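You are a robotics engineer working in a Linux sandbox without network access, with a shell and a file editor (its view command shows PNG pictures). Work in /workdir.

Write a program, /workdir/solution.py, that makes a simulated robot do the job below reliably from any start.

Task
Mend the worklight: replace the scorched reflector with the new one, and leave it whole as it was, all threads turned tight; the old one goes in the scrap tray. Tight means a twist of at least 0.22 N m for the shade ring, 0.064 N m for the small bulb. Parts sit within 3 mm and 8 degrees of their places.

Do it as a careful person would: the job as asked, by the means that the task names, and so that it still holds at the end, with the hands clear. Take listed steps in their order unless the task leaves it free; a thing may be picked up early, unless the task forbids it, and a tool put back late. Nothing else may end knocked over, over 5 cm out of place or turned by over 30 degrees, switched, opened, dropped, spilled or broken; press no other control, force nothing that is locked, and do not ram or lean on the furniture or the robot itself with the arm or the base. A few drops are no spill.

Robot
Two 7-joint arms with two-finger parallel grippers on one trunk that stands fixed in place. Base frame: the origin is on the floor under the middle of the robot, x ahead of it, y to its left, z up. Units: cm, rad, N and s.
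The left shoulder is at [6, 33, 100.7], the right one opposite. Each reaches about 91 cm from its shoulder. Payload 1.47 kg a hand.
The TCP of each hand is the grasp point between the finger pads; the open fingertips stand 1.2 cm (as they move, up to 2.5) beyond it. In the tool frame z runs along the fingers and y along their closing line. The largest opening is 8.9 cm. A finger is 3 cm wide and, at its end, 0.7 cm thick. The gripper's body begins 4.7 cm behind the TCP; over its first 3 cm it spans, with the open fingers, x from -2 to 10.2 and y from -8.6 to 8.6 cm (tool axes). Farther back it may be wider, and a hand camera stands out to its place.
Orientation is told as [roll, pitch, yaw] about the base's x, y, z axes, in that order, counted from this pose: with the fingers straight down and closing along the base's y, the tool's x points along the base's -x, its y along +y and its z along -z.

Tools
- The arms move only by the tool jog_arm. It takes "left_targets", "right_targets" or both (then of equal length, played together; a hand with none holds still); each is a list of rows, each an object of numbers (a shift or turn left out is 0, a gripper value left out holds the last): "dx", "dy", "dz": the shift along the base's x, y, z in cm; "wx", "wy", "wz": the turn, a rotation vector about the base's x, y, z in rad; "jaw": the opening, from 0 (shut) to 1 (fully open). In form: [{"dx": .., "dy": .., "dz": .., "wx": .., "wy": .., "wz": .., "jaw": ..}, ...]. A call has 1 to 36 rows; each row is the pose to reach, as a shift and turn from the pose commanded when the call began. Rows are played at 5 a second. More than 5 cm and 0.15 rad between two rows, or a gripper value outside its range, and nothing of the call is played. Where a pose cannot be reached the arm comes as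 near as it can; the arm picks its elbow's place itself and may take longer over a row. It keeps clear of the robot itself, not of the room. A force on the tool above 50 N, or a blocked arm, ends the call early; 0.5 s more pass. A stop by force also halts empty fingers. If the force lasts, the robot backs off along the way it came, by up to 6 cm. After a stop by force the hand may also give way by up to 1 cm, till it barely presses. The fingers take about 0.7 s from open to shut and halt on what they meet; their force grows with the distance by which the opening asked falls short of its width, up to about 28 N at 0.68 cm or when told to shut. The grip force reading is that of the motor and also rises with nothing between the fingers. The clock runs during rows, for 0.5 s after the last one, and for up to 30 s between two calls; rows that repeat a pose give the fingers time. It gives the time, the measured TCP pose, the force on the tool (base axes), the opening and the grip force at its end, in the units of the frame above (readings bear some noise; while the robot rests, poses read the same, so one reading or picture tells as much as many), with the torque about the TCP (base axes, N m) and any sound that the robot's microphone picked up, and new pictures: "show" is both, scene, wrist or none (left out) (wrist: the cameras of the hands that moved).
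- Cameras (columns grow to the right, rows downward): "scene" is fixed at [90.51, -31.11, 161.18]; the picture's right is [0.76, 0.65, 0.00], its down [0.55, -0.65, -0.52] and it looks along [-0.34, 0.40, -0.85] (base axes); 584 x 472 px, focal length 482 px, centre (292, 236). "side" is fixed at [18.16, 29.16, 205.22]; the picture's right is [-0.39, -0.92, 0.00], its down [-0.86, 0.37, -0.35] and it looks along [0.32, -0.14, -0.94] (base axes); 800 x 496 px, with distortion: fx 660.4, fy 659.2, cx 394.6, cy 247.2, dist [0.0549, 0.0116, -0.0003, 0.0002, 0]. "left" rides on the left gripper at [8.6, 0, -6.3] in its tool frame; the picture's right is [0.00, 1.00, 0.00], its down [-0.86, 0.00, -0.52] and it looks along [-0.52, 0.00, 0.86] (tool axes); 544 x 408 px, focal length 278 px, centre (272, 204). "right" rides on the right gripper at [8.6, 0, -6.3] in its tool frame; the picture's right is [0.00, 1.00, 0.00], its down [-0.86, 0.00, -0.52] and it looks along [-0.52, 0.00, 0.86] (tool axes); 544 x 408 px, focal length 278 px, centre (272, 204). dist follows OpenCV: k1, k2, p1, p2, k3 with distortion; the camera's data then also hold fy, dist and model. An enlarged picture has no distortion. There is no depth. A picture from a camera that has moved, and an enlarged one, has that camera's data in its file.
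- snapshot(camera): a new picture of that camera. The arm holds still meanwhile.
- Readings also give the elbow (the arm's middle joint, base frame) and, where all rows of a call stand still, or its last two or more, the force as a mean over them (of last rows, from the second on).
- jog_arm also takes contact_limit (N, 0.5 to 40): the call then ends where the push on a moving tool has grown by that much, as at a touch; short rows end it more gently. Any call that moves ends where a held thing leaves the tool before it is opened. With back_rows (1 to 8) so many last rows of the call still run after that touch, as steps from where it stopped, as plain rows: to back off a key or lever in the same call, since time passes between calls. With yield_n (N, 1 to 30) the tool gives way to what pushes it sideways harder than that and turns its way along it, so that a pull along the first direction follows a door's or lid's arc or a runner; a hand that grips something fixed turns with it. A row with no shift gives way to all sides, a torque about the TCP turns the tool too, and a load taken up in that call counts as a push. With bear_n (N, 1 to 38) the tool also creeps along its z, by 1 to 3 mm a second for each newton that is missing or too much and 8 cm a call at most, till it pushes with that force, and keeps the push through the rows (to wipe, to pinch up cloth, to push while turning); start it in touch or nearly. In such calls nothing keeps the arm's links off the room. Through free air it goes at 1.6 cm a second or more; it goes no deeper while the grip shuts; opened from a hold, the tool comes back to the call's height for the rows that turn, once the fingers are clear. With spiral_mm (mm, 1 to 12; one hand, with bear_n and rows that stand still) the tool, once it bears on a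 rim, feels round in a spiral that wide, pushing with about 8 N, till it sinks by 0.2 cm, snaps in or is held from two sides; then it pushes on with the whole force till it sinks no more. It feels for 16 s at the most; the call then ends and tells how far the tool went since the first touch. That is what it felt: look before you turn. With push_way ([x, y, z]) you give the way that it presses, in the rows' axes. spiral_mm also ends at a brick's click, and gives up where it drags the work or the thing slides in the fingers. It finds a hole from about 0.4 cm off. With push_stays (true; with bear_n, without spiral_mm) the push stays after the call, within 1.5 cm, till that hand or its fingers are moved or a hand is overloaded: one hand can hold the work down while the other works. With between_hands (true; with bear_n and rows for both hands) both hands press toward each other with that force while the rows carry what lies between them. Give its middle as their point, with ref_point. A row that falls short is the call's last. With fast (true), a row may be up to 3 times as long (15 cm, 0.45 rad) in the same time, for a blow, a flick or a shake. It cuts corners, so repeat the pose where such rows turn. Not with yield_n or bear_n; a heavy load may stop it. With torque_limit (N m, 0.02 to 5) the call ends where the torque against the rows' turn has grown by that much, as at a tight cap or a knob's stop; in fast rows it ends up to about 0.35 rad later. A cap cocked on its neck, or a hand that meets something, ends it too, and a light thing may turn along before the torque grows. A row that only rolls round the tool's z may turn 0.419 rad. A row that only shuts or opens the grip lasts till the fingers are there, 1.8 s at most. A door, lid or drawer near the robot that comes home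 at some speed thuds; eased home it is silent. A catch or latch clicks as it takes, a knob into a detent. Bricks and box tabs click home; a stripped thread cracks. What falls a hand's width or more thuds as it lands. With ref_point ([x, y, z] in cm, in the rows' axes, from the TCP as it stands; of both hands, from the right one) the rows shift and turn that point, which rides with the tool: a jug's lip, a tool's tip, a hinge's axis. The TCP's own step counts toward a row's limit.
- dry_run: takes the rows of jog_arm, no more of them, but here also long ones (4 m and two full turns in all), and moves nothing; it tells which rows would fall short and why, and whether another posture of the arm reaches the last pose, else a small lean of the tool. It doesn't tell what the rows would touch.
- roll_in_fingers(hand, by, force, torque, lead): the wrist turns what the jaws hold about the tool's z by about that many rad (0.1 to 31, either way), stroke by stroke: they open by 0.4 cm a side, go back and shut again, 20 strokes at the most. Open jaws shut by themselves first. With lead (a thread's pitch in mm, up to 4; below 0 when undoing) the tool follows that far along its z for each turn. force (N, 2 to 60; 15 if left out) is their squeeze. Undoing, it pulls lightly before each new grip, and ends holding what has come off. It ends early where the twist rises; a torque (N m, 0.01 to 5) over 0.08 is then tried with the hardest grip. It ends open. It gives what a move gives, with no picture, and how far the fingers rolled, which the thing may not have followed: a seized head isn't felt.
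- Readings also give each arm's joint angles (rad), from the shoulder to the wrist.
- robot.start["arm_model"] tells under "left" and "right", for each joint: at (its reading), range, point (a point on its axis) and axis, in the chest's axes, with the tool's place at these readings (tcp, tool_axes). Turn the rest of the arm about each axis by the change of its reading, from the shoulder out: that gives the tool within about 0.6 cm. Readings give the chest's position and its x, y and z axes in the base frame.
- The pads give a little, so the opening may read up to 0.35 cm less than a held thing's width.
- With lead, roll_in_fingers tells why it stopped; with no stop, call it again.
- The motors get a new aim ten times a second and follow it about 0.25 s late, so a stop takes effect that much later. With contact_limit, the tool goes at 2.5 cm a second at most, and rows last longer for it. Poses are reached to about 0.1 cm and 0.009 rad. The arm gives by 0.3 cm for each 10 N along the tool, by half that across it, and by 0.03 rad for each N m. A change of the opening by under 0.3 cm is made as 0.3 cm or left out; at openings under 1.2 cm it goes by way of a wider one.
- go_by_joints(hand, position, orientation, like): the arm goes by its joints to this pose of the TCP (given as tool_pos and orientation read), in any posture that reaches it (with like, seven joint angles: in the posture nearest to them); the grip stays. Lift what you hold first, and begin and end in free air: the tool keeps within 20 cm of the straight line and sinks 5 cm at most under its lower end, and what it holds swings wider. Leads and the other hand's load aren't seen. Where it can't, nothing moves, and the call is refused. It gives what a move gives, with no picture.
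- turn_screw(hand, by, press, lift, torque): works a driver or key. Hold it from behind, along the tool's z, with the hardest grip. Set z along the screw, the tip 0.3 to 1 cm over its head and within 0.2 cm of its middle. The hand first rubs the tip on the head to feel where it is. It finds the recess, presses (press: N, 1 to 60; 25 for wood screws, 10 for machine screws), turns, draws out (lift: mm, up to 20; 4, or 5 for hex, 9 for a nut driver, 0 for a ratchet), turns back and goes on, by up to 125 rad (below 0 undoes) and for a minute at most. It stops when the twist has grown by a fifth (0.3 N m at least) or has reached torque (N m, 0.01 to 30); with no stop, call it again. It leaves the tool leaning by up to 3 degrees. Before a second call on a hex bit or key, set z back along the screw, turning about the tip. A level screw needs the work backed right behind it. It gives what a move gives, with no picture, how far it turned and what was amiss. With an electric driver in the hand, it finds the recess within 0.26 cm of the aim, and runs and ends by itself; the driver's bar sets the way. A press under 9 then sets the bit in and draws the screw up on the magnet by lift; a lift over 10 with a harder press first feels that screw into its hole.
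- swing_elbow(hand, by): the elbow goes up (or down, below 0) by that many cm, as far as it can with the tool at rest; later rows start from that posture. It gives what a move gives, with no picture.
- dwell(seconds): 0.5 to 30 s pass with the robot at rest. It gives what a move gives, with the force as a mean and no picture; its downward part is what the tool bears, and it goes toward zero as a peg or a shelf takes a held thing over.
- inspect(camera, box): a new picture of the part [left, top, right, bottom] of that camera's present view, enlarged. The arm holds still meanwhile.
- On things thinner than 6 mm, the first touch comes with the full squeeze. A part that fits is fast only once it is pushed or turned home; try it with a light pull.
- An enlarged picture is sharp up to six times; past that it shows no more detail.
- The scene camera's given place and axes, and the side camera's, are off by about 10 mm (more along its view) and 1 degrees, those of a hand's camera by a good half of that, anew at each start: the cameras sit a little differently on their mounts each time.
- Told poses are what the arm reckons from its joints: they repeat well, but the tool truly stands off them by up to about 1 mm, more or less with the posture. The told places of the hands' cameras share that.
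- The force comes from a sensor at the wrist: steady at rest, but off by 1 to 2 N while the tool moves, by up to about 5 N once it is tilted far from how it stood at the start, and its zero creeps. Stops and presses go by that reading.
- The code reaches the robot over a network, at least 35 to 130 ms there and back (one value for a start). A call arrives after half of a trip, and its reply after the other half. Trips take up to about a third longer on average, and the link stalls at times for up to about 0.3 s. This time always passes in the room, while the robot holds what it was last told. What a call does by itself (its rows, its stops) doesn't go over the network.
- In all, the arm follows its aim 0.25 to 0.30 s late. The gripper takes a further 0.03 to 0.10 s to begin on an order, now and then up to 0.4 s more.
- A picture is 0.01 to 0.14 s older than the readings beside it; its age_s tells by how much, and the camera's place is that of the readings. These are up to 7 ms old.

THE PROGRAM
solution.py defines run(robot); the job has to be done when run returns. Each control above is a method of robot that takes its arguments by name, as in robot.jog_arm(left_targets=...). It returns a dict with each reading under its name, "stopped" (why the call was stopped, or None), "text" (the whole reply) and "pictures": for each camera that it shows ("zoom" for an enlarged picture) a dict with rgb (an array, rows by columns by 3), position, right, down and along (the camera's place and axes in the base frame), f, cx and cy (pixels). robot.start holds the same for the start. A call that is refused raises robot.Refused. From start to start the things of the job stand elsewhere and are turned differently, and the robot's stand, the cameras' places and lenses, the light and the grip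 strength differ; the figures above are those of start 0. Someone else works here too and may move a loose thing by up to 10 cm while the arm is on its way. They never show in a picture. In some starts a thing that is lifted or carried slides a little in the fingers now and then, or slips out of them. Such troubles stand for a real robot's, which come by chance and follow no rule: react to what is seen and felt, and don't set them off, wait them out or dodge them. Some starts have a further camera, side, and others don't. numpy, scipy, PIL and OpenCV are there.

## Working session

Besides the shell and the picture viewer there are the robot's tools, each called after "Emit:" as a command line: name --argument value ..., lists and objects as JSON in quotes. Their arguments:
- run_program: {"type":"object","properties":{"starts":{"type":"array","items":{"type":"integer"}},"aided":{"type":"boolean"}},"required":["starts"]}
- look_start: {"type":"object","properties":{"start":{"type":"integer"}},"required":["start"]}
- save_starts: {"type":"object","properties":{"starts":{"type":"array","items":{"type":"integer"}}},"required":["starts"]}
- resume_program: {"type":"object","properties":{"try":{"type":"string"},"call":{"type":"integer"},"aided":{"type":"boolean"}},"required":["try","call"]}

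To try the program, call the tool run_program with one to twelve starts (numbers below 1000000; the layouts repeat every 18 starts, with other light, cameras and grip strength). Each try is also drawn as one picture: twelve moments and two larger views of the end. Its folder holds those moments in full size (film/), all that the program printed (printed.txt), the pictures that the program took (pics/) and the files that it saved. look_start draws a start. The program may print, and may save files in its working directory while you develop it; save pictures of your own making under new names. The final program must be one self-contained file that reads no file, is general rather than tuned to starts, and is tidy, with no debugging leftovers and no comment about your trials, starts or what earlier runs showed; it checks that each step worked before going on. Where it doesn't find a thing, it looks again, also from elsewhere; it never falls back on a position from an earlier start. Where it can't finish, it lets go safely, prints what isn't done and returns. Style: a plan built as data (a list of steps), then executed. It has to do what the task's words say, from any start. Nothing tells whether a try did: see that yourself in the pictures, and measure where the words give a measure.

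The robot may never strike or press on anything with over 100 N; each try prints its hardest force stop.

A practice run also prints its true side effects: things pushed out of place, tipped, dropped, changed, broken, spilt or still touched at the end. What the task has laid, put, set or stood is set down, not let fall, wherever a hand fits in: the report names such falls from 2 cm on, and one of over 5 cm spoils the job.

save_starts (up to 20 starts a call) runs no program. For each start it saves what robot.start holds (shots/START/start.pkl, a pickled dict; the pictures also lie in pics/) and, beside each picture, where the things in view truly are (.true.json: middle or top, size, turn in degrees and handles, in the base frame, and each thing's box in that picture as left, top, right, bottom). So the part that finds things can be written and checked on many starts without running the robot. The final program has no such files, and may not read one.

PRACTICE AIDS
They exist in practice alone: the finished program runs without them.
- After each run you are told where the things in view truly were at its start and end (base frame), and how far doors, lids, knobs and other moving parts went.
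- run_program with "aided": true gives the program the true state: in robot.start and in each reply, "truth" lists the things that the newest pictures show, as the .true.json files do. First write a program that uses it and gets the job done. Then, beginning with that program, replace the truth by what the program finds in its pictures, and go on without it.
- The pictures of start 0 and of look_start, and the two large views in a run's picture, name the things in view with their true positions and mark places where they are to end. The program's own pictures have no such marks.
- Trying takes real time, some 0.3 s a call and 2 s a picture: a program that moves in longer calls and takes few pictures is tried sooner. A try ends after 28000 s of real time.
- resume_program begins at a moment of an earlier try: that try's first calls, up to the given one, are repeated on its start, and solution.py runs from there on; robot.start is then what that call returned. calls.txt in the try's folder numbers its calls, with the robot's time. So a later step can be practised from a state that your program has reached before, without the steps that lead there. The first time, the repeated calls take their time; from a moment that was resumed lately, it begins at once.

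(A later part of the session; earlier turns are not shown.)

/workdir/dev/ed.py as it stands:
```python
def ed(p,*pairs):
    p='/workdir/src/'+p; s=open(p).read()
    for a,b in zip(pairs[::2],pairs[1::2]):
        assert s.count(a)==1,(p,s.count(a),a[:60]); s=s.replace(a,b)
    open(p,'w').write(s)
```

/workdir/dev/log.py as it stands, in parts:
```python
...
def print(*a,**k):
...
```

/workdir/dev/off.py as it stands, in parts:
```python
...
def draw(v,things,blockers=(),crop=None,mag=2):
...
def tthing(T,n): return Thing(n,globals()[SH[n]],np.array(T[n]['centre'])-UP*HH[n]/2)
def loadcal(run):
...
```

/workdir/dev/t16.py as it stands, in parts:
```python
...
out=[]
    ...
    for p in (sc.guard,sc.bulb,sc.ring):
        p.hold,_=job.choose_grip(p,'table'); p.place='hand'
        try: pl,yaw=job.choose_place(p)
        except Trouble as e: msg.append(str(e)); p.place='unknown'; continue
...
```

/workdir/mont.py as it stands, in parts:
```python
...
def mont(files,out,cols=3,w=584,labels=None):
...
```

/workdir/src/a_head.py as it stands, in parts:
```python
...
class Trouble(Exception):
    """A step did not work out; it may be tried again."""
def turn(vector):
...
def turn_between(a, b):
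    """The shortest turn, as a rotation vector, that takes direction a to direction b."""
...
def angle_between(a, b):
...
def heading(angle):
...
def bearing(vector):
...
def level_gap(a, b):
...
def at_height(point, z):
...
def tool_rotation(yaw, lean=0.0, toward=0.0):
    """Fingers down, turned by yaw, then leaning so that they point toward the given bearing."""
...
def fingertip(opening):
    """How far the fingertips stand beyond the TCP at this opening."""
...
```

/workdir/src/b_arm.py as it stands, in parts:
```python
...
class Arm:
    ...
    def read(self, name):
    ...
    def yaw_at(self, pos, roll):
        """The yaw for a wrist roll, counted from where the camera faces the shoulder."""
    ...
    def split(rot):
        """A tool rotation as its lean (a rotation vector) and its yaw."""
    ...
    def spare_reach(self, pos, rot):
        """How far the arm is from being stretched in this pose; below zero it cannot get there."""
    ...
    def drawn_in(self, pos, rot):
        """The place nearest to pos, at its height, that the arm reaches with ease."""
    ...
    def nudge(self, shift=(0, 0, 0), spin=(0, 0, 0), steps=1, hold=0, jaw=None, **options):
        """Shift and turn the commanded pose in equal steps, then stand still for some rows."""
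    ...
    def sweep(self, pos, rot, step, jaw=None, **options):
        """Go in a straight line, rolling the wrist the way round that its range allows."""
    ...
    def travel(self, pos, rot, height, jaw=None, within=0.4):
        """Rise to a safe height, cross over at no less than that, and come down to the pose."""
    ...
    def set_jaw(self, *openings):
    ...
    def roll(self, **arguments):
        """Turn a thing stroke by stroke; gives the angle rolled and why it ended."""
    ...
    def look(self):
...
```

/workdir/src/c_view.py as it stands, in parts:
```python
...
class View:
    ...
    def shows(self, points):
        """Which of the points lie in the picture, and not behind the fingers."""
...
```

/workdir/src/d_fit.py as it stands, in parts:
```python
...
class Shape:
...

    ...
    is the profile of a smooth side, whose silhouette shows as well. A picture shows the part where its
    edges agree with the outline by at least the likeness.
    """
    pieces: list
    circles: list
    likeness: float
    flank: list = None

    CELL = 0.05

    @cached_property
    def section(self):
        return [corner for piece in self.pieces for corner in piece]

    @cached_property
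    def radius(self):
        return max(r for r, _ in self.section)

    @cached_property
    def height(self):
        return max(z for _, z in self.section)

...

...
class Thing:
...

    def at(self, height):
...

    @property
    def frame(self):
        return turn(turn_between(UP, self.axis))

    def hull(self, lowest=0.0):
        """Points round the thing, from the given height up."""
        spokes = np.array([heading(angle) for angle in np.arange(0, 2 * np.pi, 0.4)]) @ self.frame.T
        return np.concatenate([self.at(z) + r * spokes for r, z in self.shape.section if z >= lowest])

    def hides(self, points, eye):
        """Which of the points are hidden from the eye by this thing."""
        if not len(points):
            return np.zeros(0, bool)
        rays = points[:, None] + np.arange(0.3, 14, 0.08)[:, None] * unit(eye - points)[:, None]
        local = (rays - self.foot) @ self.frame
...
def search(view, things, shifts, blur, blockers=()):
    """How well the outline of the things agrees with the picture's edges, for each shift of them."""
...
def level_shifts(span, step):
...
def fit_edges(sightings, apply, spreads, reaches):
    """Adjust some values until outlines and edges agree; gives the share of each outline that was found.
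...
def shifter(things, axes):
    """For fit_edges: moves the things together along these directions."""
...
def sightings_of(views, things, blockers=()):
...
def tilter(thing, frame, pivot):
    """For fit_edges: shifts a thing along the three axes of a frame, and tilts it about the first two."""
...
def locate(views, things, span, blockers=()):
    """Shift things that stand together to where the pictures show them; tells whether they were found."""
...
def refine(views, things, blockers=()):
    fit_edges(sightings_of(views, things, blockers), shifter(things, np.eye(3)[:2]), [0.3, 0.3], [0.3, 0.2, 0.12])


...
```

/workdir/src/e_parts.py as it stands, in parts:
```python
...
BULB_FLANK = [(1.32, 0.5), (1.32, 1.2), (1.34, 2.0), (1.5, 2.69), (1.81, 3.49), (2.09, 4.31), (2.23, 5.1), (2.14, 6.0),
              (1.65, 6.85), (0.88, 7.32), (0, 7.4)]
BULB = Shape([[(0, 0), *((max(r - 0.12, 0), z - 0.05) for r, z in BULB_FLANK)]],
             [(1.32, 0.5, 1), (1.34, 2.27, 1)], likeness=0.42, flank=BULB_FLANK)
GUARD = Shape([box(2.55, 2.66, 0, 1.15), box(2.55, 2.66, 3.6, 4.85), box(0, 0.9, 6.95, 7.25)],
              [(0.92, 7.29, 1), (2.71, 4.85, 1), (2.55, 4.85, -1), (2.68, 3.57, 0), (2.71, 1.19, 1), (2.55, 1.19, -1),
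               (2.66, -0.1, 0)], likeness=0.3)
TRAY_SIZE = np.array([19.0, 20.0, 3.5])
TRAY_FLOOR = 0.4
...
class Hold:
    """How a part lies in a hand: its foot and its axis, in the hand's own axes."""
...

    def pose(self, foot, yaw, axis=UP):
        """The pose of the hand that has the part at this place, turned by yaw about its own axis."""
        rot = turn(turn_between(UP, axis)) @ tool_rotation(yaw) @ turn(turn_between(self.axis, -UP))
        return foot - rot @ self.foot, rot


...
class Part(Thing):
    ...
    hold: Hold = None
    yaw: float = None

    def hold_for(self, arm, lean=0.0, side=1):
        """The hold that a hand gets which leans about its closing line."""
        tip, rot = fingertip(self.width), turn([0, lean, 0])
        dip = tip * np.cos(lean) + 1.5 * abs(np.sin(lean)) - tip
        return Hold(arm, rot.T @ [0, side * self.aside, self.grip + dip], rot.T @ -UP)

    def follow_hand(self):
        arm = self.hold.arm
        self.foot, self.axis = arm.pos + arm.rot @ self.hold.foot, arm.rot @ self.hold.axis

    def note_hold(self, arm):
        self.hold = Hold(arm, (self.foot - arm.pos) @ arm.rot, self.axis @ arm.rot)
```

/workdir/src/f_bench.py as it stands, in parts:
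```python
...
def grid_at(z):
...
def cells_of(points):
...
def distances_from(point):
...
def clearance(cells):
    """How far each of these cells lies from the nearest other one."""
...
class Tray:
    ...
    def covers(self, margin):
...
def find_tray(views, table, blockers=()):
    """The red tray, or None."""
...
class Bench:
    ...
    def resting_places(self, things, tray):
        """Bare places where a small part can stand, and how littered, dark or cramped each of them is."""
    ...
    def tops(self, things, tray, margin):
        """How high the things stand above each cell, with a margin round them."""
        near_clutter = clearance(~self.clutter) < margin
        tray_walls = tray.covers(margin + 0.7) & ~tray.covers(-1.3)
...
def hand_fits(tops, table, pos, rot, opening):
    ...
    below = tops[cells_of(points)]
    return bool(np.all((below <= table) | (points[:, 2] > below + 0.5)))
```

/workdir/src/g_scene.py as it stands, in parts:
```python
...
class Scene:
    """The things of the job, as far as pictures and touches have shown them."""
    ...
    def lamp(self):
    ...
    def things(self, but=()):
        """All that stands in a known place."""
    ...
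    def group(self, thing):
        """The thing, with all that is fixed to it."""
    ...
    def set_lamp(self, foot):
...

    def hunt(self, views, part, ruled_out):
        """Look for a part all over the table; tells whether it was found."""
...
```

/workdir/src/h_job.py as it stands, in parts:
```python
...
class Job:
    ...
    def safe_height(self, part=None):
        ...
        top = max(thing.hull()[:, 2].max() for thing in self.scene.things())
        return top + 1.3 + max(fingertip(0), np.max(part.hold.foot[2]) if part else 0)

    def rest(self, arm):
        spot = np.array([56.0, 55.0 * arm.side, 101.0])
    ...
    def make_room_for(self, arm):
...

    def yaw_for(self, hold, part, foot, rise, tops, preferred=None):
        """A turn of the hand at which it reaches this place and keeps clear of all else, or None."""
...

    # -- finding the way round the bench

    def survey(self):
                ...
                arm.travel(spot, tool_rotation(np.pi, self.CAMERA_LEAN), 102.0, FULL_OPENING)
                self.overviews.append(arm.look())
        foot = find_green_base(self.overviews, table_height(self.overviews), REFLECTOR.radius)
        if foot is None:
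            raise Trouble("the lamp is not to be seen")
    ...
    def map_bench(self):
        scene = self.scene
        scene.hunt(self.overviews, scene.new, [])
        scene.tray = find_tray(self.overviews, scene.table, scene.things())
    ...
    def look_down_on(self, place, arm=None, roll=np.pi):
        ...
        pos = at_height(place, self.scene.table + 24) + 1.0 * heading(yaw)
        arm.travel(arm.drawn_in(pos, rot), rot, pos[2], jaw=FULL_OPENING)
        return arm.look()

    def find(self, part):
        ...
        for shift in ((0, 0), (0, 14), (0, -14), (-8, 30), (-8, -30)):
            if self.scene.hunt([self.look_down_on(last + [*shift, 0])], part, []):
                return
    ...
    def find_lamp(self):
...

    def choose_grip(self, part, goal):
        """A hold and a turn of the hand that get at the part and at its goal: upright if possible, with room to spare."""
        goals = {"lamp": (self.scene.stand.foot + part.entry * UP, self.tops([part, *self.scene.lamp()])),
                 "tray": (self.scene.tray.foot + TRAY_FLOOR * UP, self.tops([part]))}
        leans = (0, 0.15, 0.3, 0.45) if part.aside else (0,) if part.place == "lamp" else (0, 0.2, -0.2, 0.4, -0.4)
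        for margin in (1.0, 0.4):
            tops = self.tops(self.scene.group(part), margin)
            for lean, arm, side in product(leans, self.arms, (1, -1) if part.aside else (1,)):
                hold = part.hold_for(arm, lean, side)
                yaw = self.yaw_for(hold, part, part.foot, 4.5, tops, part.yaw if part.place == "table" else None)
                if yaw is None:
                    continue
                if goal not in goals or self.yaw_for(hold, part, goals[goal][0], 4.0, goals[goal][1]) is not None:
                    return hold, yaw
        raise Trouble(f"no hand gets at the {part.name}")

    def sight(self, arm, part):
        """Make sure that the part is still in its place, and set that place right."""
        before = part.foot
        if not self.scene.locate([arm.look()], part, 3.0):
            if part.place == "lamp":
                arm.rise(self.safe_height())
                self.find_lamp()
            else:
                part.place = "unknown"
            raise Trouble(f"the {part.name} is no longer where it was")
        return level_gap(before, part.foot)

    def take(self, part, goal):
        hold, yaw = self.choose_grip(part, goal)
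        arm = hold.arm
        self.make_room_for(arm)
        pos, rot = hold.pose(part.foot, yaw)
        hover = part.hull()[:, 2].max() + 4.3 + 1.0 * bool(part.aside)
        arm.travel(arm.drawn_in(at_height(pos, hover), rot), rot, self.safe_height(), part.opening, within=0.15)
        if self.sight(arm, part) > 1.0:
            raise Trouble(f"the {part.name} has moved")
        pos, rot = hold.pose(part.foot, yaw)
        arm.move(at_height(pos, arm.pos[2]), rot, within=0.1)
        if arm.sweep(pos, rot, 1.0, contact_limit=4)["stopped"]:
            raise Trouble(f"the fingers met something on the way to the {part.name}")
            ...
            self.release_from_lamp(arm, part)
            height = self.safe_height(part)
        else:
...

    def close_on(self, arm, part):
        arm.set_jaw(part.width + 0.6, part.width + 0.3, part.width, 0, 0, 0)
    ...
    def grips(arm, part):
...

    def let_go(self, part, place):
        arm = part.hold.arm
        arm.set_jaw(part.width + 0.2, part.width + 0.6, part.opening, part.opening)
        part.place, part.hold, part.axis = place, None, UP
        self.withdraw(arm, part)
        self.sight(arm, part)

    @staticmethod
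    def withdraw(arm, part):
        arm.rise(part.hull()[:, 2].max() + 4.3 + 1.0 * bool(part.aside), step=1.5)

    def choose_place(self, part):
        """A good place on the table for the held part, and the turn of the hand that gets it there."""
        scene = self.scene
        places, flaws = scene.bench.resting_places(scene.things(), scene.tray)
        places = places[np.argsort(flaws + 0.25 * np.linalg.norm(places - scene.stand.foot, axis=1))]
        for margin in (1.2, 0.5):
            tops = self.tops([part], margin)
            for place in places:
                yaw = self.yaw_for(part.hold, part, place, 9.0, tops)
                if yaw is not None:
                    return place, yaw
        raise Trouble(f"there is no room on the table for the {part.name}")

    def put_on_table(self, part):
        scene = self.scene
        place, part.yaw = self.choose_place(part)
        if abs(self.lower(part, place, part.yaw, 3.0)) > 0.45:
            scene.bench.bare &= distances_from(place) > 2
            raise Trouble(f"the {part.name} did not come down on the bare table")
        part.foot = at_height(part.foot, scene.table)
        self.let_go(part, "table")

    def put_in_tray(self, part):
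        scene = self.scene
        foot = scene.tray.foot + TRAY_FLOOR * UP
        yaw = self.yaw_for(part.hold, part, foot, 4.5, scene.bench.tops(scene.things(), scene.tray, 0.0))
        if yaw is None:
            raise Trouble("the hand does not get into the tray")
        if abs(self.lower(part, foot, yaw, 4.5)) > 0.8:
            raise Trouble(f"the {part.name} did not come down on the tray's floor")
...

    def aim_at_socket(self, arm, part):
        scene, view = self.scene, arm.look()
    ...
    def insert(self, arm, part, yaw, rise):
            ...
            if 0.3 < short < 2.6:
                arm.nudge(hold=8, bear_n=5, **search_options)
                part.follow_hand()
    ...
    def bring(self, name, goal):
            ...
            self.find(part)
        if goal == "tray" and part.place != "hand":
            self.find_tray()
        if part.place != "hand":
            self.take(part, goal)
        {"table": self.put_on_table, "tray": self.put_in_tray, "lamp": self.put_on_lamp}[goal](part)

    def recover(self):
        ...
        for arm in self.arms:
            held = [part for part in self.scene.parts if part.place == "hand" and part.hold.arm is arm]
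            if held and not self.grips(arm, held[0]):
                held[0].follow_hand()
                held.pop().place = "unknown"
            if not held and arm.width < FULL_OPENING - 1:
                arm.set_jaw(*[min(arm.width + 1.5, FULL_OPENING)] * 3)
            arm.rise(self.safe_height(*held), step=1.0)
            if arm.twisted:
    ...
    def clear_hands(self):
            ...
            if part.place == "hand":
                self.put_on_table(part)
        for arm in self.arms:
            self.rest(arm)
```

```bash
cd /workdir; python - <<'E'
exec(open('dev/ed.py').read())
ed('d_fit.py','''    edges agree with the outline by at least the likeness.
    """''','''    edges agree with the outline by at least the likeness. If it can lie on its side, it does so at the
    given tilt, with its foot the given height up.
    """''','''    flank: list = None

''','''    flank: list = None
    on_side: tuple = None

''','''    @cached_property
    def solid(self):''','''    @cached_property
    def rests(self):
        """The ways in which it can rest on a table: the height of its foot, and its axis."""
        if not self.on_side:
            return [(0.0, UP)]
        tilt, height = self.on_side
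        return [(0.0, UP)] + [(height, np.sin(tilt) * heading(angle) + np.cos(tilt) * UP)
                              for angle in np.linspace(0, 2 * np.pi, 24, endpoint=False)]

    @cached_property
    def solid(self):''','''    @property
    def frame(self):''','''    @property
    def lying(self):
        return self.axis[2] < 0.7

    @property
    def frame(self):''',
'''    fit_edges(sightings_of(views, things, blockers), shifter(things, np.eye(3)[:2]), [0.3, 0.3], [0.3, 0.2, 0.12])
''','''    """Slide things over the table, and swivel a lying one, until they fit the pictures."""
    sightings, first = sightings_of(views, things, blockers), things[0]
    if first.lying:
        move = tilter(first, np.roll(np.eye(3), 1, 1), first.at(0.6 * first.shape.height))
        fit_edges(sightings, move, [0.01, 0.3, 0.3, 0.15, 0.001], [0.45, 0.3, 0.2, 0.12])
    else:
        fit_edges(sightings, shifter(things, np.eye(3)[:2]), [0.3, 0.3], [0.3, 0.2, 0.12])
''')
ed('e_parts.py','likeness=0.42, flank=BULB_FLANK)','likeness=0.42, flank=BULB_FLANK, on_side=(1.4, 1.28))',
'(2.66, -0.1, 0)], likeness=0.3)','(2.66, -0.1, 0)], likeness=0.3, on_side=(1.57, 2.68))',
'''    def pose(self, foot, yaw, axis=UP):
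        """The pose of the hand that has the part at this place, turned by yaw about its own axis."""
        rot = turn(turn_between(UP, axis)) @ tool_rotation(yaw) @ turn(turn_between(self.axis, -UP))
        return foot - rot @ self.foot, rot
''','''    @property
    def depth(self):
        """How far the foot of the upright part is below the TCP."""
        return -self.foot @ self.axis

    @property
    def askew(self):
        return angle_between(self.axis, -UP) > 0.65

    def pose(self, foot, yaw, axis=UP):
        """The pose of the hand that has the part at this place, turned by yaw from the way that the part leans."""
        rot = turn(turn_between(UP, axis)) @ tool_rotation(yaw + bearing(axis)) @ turn(turn_between(self.axis, -UP))
        return foot - rot @ self.foot, rot
''','''    yaw: float = None

''','''    yaw: float = None
    not_at: list = field(default_factory=list)

    @property
    def leans(self):
        """The angles to its axis at which a hand may take it, the better ones first."""
        if self.lying:
            return -0.8, -0.9, 1.2, 1.0, 0.8
        if self.aside:
            return 0, 0.15, 0.3, 0.45
        return (0,) if self.place == "lamp" else (0, 0.2, -0.2, 0.4, -0.4)

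''','''        dip = tip''','''        if self.lying:
            return Hold(arm, rot.T @ [0, 0, self.grip - 0.3] + [0, 0, tip - 1.1], rot.T @ -UP)
        dip = tip''')
ed('f_bench.py','near_clutter = clearance(~self.clutter) < margin','near_clutter = clearance(~self.clutter) < 2.5 * margin',
'''    return bool(np.all((below <= table) | (points[:, 2] > below + 0.5)))''','''    return bool(np.all(points[:, 2] > below + np.where(below > table, 0.5, 0.15 * np.linalg.norm(points - pos, axis=1) - 0.8)))''')
s=open('src/g_scene.py').read(); a=s.index('    def hunt(')
s=s[:a]+'''    def hunt(self, views, part):
        """Look for a part all over the table, standing or lying; tells whether it was found."""
        tile = np.array([(x, y, 0) for x in np.arange(-3, 3.1, 0.25) for y in np.arange(-3, 3.1, 0.25)])
        middles = grid_at(self.table)[::12, ::12].reshape(-1, 3)
        taken, guesses = [thing.foot for thing in self.things()] + part.not_at, []
        for view in views:
            near = middles[view.shows(middles) & (np.linalg.norm(middles - view.eye, axis=1) < 60)]
            for middle, (height, axis) in product(near, part.shape.rests):
                guess = Thing(part.name, part.shape, middle + height * UP, axis)
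                scores = search(view, [guess], tile, 0.16)
                guess.foot = guess.foot + tile[scores.argmax()]
                if all(level_gap(guess.foot, other) > 2 for other in taken):
                    guesses.append((scores.max(), guess, view))
        best = 0.8 * part.shape.likeness
        for _, guess, view in sorted(guesses, key=lambda entry: entry[0])[-12:]:
            if self.tray and self.tray.covers(-1.0)[cells_of(guess.foot)]:
                guess.foot = guess.foot + TRAY_FLOOR * UP
            refine([view], [guess])
            score = search(view, [guess], np.zeros((1, 3)), 0.16)[0]
            if score > best:
                best, part.foot, part.axis, part.place = score, guess.foot, guess.axis, "table"
        return part.place == "table"


'''
open('src/g_scene.py','w').write(s)
s=open('src/h_job.py').read()
a=s.index('    def yaw_for('); b=s.index('    # -- finding the way')
s=s[:a]+'''    def yaw_for(self, hold, part, foot, rise, tops, yaws=(), axis=UP):
        """A turn of the hand at which it reaches this place and keeps clear of all else, or None."""
        arm = hold.arm
        if level_gap(foot, arm.shoulder) > arm.span + arm.hand_length:
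            return None
        if axis[2] > 0.7:
            yaws = [*yaws, *(arm.yaw_at(foot, np.pi + sign * 0.2 * k) for k in range(13) for sign in (1, -1))]
        for yaw in yaws:
            pos, rot = hold.pose(foot, yaw, axis)
            reached = min(arm.spare_reach(pos, rot), arm.spare_reach(pos + rise * UP, rot)) > 0.4
            if reached and hand_fits(tops, self.scene.table, pos, rot, part.opening):
                return yaw
        return None

    def obstacles(self, but):
        """Height maps of all but these things, with ever smaller margins."""
        return [self.scene.bench.tops(self.scene.things(but), self.scene.tray, margin) for margin in (1.2, 0.8, 0.4)]

    def choose_place(self, hold, part, goal):
        """Where the part's foot is to go at this goal, and the turn of the hand that gets it there; or None."""
        scene, rise, but = self.scene, 4.5, [part]
        if goal == "lamp":
            places, but = [scene.stand.foot + part.entry * UP], [part, *scene.lamp()]
        elif goal == "tray":
            places = scene.tray.foot + TRAY_FLOOR * UP + sorted(level_shifts(1.5, 0.75), key=np.linalg.norm)
        else:
            places, flaws = scene.bench.resting_places(scene.things(but), scene.tray)
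            places, rise = places[np.argsort(flaws + 0.25 * np.linalg.norm(places - scene.stand.foot, axis=1))], 9.0
        for tops, place in product(self.obstacles(but), places):
            yaw = self.yaw_for(hold, part, place, rise, tops)
            if yaw is not None:
                return place, yaw
        return None

'''+s[b:]
a=s.index('    def choose_grip('); b=s.index('    def close_on(')
s=s[:a]+'''    def choose_grip(self, part, goal):
        """A hold and a turn of the hand that get at the part and at its goal: upright if possible, with room to spare."""
        yaws = [0.0, np.pi] if part.lying else [part.yaw] if part.yaw is not None else []
        sides = (1, -1) if part.aside else (1,)
        for tops, lean, arm, side in product(self.obstacles(self.scene.group(part)), part.leans, self.arms, sides):
            hold = part.hold_for(arm, lean, side)
            yaw = self.yaw_for(hold, part, part.foot, 4.5, tops, yaws, part.axis)
            if yaw is not None and self.choose_place(hold, part, goal):
                return hold, yaw
        raise Trouble(f"no hand gets at the {part.name}")

    def sight(self, arm, part, leeway=np.inf):
        """Make sure that the part is still in its place, and set that place right."""
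        before = part.foot
        found = self.scene.locate([arm.look()], part, 3.0)
        if found and level_gap(before, part.foot) < leeway:
            return
        if part.place != "lamp":
            part.place = "unknown"
            if not found:
                part.not_at.append(before)
        elif not found:
            arm.rise(self.safe_height())
            self.find_lamp()
        raise Trouble(f"the {part.name} is no longer where it was")

    def take(self, part, goal):
        hold, yaw = self.choose_grip(part, goal)
        arm = hold.arm
        self.make_room_for(arm)
        pos, rot = hold.pose(part.foot, yaw, part.axis)
        arm.travel(arm.drawn_in(at_height(pos, part.hover), rot), rot, self.safe_height(), part.opening, within=0.15)
        self.sight(arm, part, leeway=1.2)
        pos, rot = hold.pose(part.foot, yaw, part.axis)
        arm.move(at_height(pos, arm.pos[2]), rot, within=0.1)
        if arm.sweep(pos, rot, 1.0, contact_limit=4)["stopped"]:
            self.sight(arm, part, leeway=0.5)
            raise Trouble(f"the fingers met something on the way to the {part.name}")
        self.sight(arm, part, leeway=0.5)
        arm.move(*hold.pose(part.foot, yaw, part.axis), within=0.08)
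        self.close_on(arm, part)
        if part.place == "lamp":
            self.release_from_lamp(arm, part)
            height = self.safe_height(part)
        else:
            self.scene.locate([arm.look()], part, 0.6)
            part.note_hold(arm)
            part.place, height = "hand", arm.pos[2] + 3.0
        part.yaw, part.not_at = None, []
        arm.rise(max(height, arm.pos[2] + 2.0), step=0.8)
        self.check_hold(part)

'''+s[b:]
a=s.index('    def let_go('); b=s.index('    def aim_at_socket(')
s=s[:a]+'''    def let_go(self, part, place):
        arm = part.hold.arm
        arm.set_jaw(part.width + 0.2, part.width + 0.6, part.opening, part.opening)
        part.place, part.hold, part.axis = place, None, UP
        arm.rise(part.hover, step=1.5)
        self.sight(arm, part, leeway=1.2)

    def put(self, part, goal):
        way = self.choose_place(part.hold, part, goal)
        if way is None:
            if goal != "table":
                self.put(part, "table")
            raise Trouble(f"the hand does not get the {part.name} to the {goal}")
        {"table": self.put_on_table, "tray": self.put_in_tray, "lamp": self.put_on_lamp}[goal](part, *way)

    def put_on_table(self, part, foot, yaw):
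        if abs(self.lower(part, foot, yaw, 3.0)) > 0.45:
            self.scene.bench.bare &= distances_from(foot) > 2
            raise Trouble(f"the {part.name} did not come down on the bare table")
        part.foot, part.yaw = at_height(part.foot, foot[2]), yaw
        self.let_go(part, "table")

    def put_in_tray(self, part, foot, yaw):
        if abs(self.lower(part, foot, yaw, 4.5)) > 0.8:
            self.find_tray()
            raise Trouble(f"the {part.name} did not come down on the tray's floor")
        part.foot = at_height(part.foot, foot[2])
        self.let_go(part, "tray")
        self.find_tray()
        if not self.scene.tray.covers(-5.0)[cells_of(part.foot)]:
            part.place = "table"
            raise Trouble(f"the {part.name} is not in the tray")

    def put_on_lamp(self, part, foot, yaw):
        scene, arm = self.scene, part.hold.arm
        rise = self.safe_height(part) - part.hold.depth - foot[2]
        pos, rot = part.hold.pose(foot, yaw)
        aside = rot @ ([-3, 12 * np.sign(part.hold.foot[1]), 0] if part.aside else [-5, 0, 0])
        arm.travel(arm.drawn_in(pos + rise * UP + at_height(aside, 0), rot), rot, self.safe_height(part))
        self.aim_at_socket(arm, part)
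        self.insert(arm, part, yaw, rise)
        part.foot, part.axis = at_height(scene.stand.foot, part.foot[2]), UP
        if part.thread:
            part.place = "lamp"
            self.screw_down(arm, part)
            self.tighten(arm, part)
        self.let_go(part, "lamp")
        if part is scene.guard:
            self.snap_home(arm)

'''+s[b:]
open('src/h_job.py','w').write(s)
ed('h_job.py','max(fingertip(0), np.max(part.hold.foot[2]) if part else 0)','max(fingertip(0), part.hold.depth if part else 0)',
'scene.hunt(self.overviews, scene.new, [])','''if scene.new.place == "unknown":
            scene.hunt(self.overviews, scene.new)''','[*shift, 0])], part, []):','[*shift, 0])], part):',
'''        if goal == "tray" and part.place != "hand":
            self.find_tray()
        if part.place != "hand":
            self.take(part, goal)
        {"table": self.put_on_table, "tray": self.put_in_tray, "lamp": self.put_on_lamp}[goal](part)
''','''        if part.place == "table" and part.lying:
            self.take(part, "table")
        if part.place == "hand" and part.hold.askew:
            self.put(part, "table")
        if part.place == goal == "table":
            return
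        if part.place != "hand":
            if goal == "tray":
                self.find_tray()
            self.take(part, goal)
        self.put(part, goal)
''','self.put_on_table(part)\n','self.put(part, "table")\n',
'arm.nudge(hold=8, bear_n=5, **search_options)','arm.nudge(hold=8, bear_n=5, push_way=[0, 0, -1], **search_options)',
'''                self.overviews.append(arm.look())
''','''                self.overviews.append(arm.look())
            self.rest(arm)
''',
'''        arm.travel(arm.drawn_in(pos, rot), rot, pos[2], jaw=FULL_OPENING)
''','''        arm.travel(arm.drawn_in(pos, rot), rot, pos[2], jaw=None if self.load_of(arm) else FULL_OPENING)
''','''    def rest(self, arm):''','''    def load_of(self, arm):
        return next((part for part in self.scene.parts if part.place == "hand" and part.hold.arm is arm), None)

    def rest(self, arm):''',
'''            held = [part for part in self.scene.parts if part.place == "hand" and part.hold.arm is arm]
            if held and not self.grips(arm, held[0]):
                held[0].follow_hand()
                held.pop().place = "unknown"
            if not held and arm.width < FULL_OPENING - 1:''','''            part = self.load_of(arm)
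            if part and not self.grips(arm, part):
                part.follow_hand()
                part.place, part = "unknown", None
            if not part and arm.width < FULL_OPENING - 1:''','self.safe_height(*held)','self.safe_height(part)')
ed('e_parts.py','''    def hold_for(self''','''    @property
    def hover(self):
        """A height for the TCP at which the fingers are clear of it and the camera sees it well."""
        return self.hull()[:, 2].max() + (5.3 if self.aside else 4.3)

    def hold_for(self''')
E
sed -i 's/p.hold,_=job.choose_grip/p.hold,_=job.choose_grip/; s/pl,yaw=job.choose_place(p)/pl,yaw=job.choose_place(p.hold,p,"table")/' dev/t16.py
python dev/t16.py 034_start57,034_start59,035_start86,035_start76
cat > dev/t18.py <<'E'
exec(open('/workdir/dev/off.py').read())
import time
V,arms=loadcal(sys.argv[1]); out=[]
for n in map(int,sys.argv[2].split(',')):
    v=[v for v in V if v.n==n][0]; sc=Scene(); sc.set_lamp(tthing(v.T,'worklight').foot); p=getattr(sc,sys.argv[3]); p.place='unknown'; t0=time.time()
    ok=sc.hunt([v],p); t=v.T[p.name]
    print(n,ok,p.at(3.68),p.axis,'true',t['centre'],t['tilt'],t['yaw'],search(v,[p],np.zeros((1,3)),.16),round(time.time()-t0))
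    out.append(draw(v,[p],crop=1.6,mag=4))
mont(out,'/workdir/v/a.png',4,300)
E
python dev/sh.py 035_start76 list | cut -c1050-1500
```

```text
034_start57 l[73. 26.] 0.054 l[63. 24.] 0.060 l[67. 32.] 0.064 4.4
034_start59 l[76. 25.] 0.065 l[68. -2.] 0.084 l[66. 25.] 0.217 16.9
035_start86 l[57. -4.] 0.048 l[65.  2.] 0.065 l[61. 53.] 0.053 4.3
035_start76 r[59.  6.] 0.074 r[ 55. -18.] 0.044 r[ 54. -57.] 0.041 3.7
82, 'sight:shade ring'), (188, 'find:shade ring'), (191, 'sight:shade ring'), (194, 'sight:shade ring'), (198, 'recover'), (200, 'check_hold:shade ring'), (204, 'aim_at_socket:shade ring'), (207, 'check_hold:shade ring'), (221, 'screw_down:shade ring'), (234, 'sight:shade ring'), (240, 'sight:small bulb'), (246, 'find:small bulb'), (252, 'sight:small bulb'), (260, 'find:small bulb')]
```

```bash
cd /workdir && wc -l src/*.py && cat src/a_head.py src/b_arm.py
```

```text
   67 src/a_head.py
  202 src/b_arm.py
   66 src/c_view.py
  277 src/d_fit.py
  105 src/e_parts.py
  204 src/f_bench.py
  108 src/g_scene.py
  450 src/h_job.py
   41 src/i_plan.py
 1520 total
"""Mend the worklight: take it apart, swap the reflector and build it up again.

Lengths are in cm, angles in rad, forces in N and twists in N m; places are in the base frame.
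"""
from dataclasses import dataclass, field
from functools import cached_property
from itertools import product

import cv2
import numpy as np
from scipy import interpolate, ndimage
from scipy.spatial.transform import Rotation

UP = np.array([0.0, 0.0, 1.0])
TOOL_DOWN = np.diag([-1.0, 1.0, -1.0])
FULL_OPENING = 8.9


class Trouble(Exception):
    """A step did not work out; it may be tried again."""


def turn(vector):
    return Rotation.from_rotvec(vector).as_matrix()


def turn_between(a, b):
    """The shortest turn, as a rotation vector, that takes direction a to direction b."""
    axis = np.cross(a, b)
    size = np.linalg.norm(axis)
    return axis / size * np.arctan2(size, a @ b) if size > 1e-9 else np.zeros(3)


def angle_between(a, b):
    return float(np.arctan2(np.linalg.norm(np.cross(a, b)), a @ b))


def unit(vector):
    return vector / np.linalg.norm(vector, axis=-1, keepdims=True)


def heading(angle):
    return np.array([np.cos(angle), np.sin(angle), 0.0])


def bearing(vector):
    return float(np.arctan2(vector[1], vector[0]))


def level_gap(a, b):
    return float(np.hypot(a[0] - b[0], a[1] - b[1]))


def at_height(point, z):
    return np.array([point[0], point[1], z])


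def tool_rotation(yaw, lean=0.0, toward=0.0):
    """Fingers down, turned by yaw, then leaning so that they point toward the given bearing."""
    return turn(lean * np.cross(heading(toward), UP)) @ turn(yaw * UP) @ TOOL_DOWN


def fingertip(opening):
    """How far the fingertips stand beyond the TCP at this opening."""
    return float(np.interp(opening, [0, 3, 5.7, 6.7, FULL_OPENING], [2.36, 2.35, 2.05, 1.8, 1.2]))


# ---------------------------------------------------------------- the arms

class Link:
    """Passes calls to the robot and keeps its newest readings."""

    def __init__(self, robot):
        self.robot = robot
        self.readings = robot.start

    def call(self, name, **arguments):
        try:
            reply = getattr(self.robot, name)(**arguments)
        except self.robot.Refused as refusal:
            raise Trouble(f"{name} was refused: {refusal}") from refusal
        if "left_tool_pos" in reply:
            self.readings = reply
        return reply


def heard(reply, sound):
    return any(line.startswith("heard") and sound in line for line in reply["text"].splitlines())


class Arm:
    WRIST_MARGIN = 0.55
    LEAST_SPARE = 0.5

    def __init__(self, link, hand):
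        self.link, self.hand = link, hand
        self.side = 1 if hand == "left" else -1
        model = link.robot.start["arm_model"][hand]
        joints, tcp = np.array(model["point"]), np.array(model["tcp"])
        self.shoulder = np.array(link.readings["chest position"]) + joints[0]
        self.span = np.linalg.norm(joints[3] - joints[1]) + np.linalg.norm(joints[5] - joints[3])
        self.hand_length = abs((tcp - joints[5]) @ model["axis"][6])
        self.wrist_offset = np.linalg.norm(np.cross(tcp - joints[5], model["axis"][6]))
        self.mount = np.zeros(6)

    def read(self, name):
        return np.array(self.link.readings[f"{self.hand}_{name}"], float)

    @property
    def pos(self):
        return self.read("tool_pos")

    @property
    def rot(self):
        return Rotation.from_euler("xyz", self.read("orientation")).as_matrix() @ TOOL_DOWN

    @property
    def width(self):
        return float(self.read("grip_width"))

    @property
    def force(self):
        mean = f"{self.hand}_mean force" in self.link.readings
        return self.read("mean force" if mean else "wrist_force")

    @property
    def twist(self):
        return float(self.read("wrist_torque")[2])

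    @property
    def twisted(self):
        """Whether the shoulder has wound round so far that it may soon come to its stop."""
        return abs(self.read("joint angles")[2]) > 1.5

    def untwist(self):
        """Take up the plain posture, with the elbow on top, where the hand is now."""
        like = [-self.side * self.outward(self.pos), 0.2, 0.0, 1.7, 0.0, 1.4, float(self.read("joint angles")[6])]
        self.link.call("go_by_joints", hand=self.hand, position=self.pos.tolist(),
                       orientation=self.read("orientation").tolist(), like=like)

    def outward(self, pos):
        return bearing(pos - self.shoulder)

    def yaw_at(self, pos, roll):
        """The yaw for a wrist roll, counted from where the camera faces the shoulder."""
        return self.outward(pos) + self.side * roll

    def roll_of(self, pos, rot):
        return (self.side * (self.split(rot)[1] - self.outward(pos))) % (2 * np.pi)

    @staticmethod
    def split(rot):
        """A tool rotation as its lean (a rotation vector) and its yaw."""
        lean = turn_between(-UP, rot[:, 2])
        return lean, bearing(-(turn(-lean) @ rot)[:, 0])

    def spare_reach(self, pos, rot):
        """How far the arm is from being stretched in this pose; below zero it cannot get there."""
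        if abs(self.roll_of(pos, rot) - np.pi) > np.pi - self.WRIST_MARGIN:
            return -np.inf
        wrist = pos - self.hand_length * rot[:, 2] - self.shoulder
        along = wrist @ rot[:, 2]
        across = np.linalg.norm(wrist - along * rot[:, 2])
        return self.span - np.hypot(across - self.wrist_offset, along)

    def drawn_in(self, pos, rot):
        """The place nearest to pos, at its height, that the arm reaches with ease."""
        inward = -heading(self.outward(pos))
        places = (pos + shift * inward for shift in np.arange(0, 30, 0.25))
        return next((p for p in places if self.spare_reach(p, rot) > self.LEAST_SPARE), pos)

    def jog(self, rows, **options):
        return self.link.call("jog_arm", **{f"{self.hand}_targets": rows}, **options)

    def nudge(self, shift=(0, 0, 0), spin=(0, 0, 0), steps=1, hold=0, jaw=None, **options):
        """Shift and turn the commanded pose in equal steps, then stand still for some rows."""
        whole = np.concatenate([shift, spin]).astype(float)
        shares = [k / steps for k in range(1, steps + 1)] + [1.0] * hold
        return self.jog([self.row(share * whole, jaw) for share in shares], **options)

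    @staticmethod
    def row(values, jaw=None):
        row = dict(zip(("dx", "dy", "dz", "wx", "wy", "wz"), map(float, values)))
        if jaw is not None:
            row["jaw"] = float(np.clip(jaw / FULL_OPENING, 0, 1))
        return row

    def sweep(self, pos, rot, step, jaw=None, **options):
        """Go in a straight line, rolling the wrist the way round that its range allows."""
        first_pos, (first_lean, first_yaw) = self.pos, self.split(self.rot)
        lean, yaw = self.split(rot)
        wound = self.yaw_at(first_pos, self.read("joint angles")[6] + np.pi)
        first_yaw += 2 * np.pi * round((wound - first_yaw) / (2 * np.pi))
        if abs((yaw - first_yaw + np.pi) % (2 * np.pi) - np.pi) < 0.2:
            yaw += 2 * np.pi * round((first_yaw - yaw) / (2 * np.pi))
        else:
            yaw = self.yaw_at(pos, self.roll_of(pos, rot))
        swing = np.hypot(yaw - first_yaw, np.linalg.norm(lean - first_lean))
        count = int(np.ceil(max(np.linalg.norm(pos - first_pos) / step, swing / 0.14, 1)))
        path = [(first_pos + s * (pos - first_pos),
                 turn(first_lean + s * (lean - first_lean)) @ tool_rotation(first_yaw + s * (yaw - first_yaw)))
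                for s in np.linspace(0, 1, count + 1)]
        for k in range(0, count, 20):
            origin, facing = path[k]
            rows = [self.row([*(p - origin), *Rotation.from_matrix(r @ facing.T).as_rotvec()], jaw)
                    for p, r in path[k + 1:k + 21]]
            reply = self.jog(rows, **options)
            if reply["stopped"]:
                break
        return reply

    def move(self, pos, rot=None, jaw=None, step=3.0, within=0.4, **options):
        """Go to a pose through free air, and make sure of having got there."""
        rot = self.rot if rot is None else rot
        reply = self.sweep(pos, rot, step, jaw, **options)
        for _ in range(3):
            miss, twist = pos - self.pos, Rotation.from_matrix(rot @ self.rot.T).as_rotvec()
            if reply["stopped"] or np.linalg.norm(miss) + 8 * np.linalg.norm(twist) < within + 0.05:
                break
            reply = self.sweep(pos, rot, step) if np.linalg.norm(miss) > 0.3 else self.nudge(0.6 * miss, 0.6 * twist)
        if reply["stopped"]:
            raise Trouble(f"the {self.hand} arm was stopped: {reply['stopped']}")
        if np.linalg.norm(pos - self.pos) > 0.6:
            raise Trouble(f"the {self.hand} arm fell short")

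    def rise(self, height, step=2.0):
        """Go up to at least this height, giving way toward the shoulder where the arm is too short."""
        for _ in range(3):
            if self.pos[2] > height - 0.5:
                return
            stopped = self.sweep(self.drawn_in(at_height(self.pos, height), self.rot), self.rot, step)["stopped"]
            if stopped:
                raise Trouble(f"the {self.hand} arm was stopped: {stopped}")

    def travel(self, pos, rot, height, jaw=None, within=0.4):
        """Rise to a safe height, cross over at no less than that, and come down to the pose."""
        self.rise(height)
        if pos[2] < height - 0.5:
            self.move(self.drawn_in(at_height(pos, height), rot), rot, jaw)
            self.move(pos, rot, step=1.0, within=within, contact_limit=5)
        else:
            self.move(pos, rot, jaw, within=within)

    def feel(self, shift, limit=3.0, step=0.15):
        """Creep on until something is touched; tells whether it was."""
        steps = int(np.clip(np.ceil(np.linalg.norm(shift) / step), 1, 36))
        return bool(self.nudge(shift, steps=steps, contact_limit=limit)["stopped"])

    def set_jaw(self, *openings):
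        self.jog([self.row(np.zeros(6), opening) for opening in openings])

    def roll(self, **arguments):
        """Turn a thing stroke by stroke; gives the angle rolled and why it ended."""
        reply = self.link.call("roll_in_fingers", hand=self.hand, **arguments)
        return float(reply.get("fingers rolled", 0.0)), reply["stopped"] or ""

    def look(self):
        return View(self.link.call("snapshot", camera=self.hand)["pictures"][self.hand], self)

    def look_closer(self, view, points):
        """An enlarged picture of the part of the present view that holds these points."""
        pixels = np.clip(view.project(points), 0, view.size)
        share = np.clip((np.ptp(pixels, axis=0) / view.size).max() * 1.25, 0.25, 1.0)
        size = np.rint(share * view.size / 4) * 4
        corner = np.clip(np.rint((pixels.min(0) + pixels.max(0) - size) / 2), 0, view.size - size)
        box = [int(edge) for edge in (*corner, *(corner + size))]
        return View(self.link.call("inspect", camera=self.hand, box=box)["pictures"]["zoom"], self)
```

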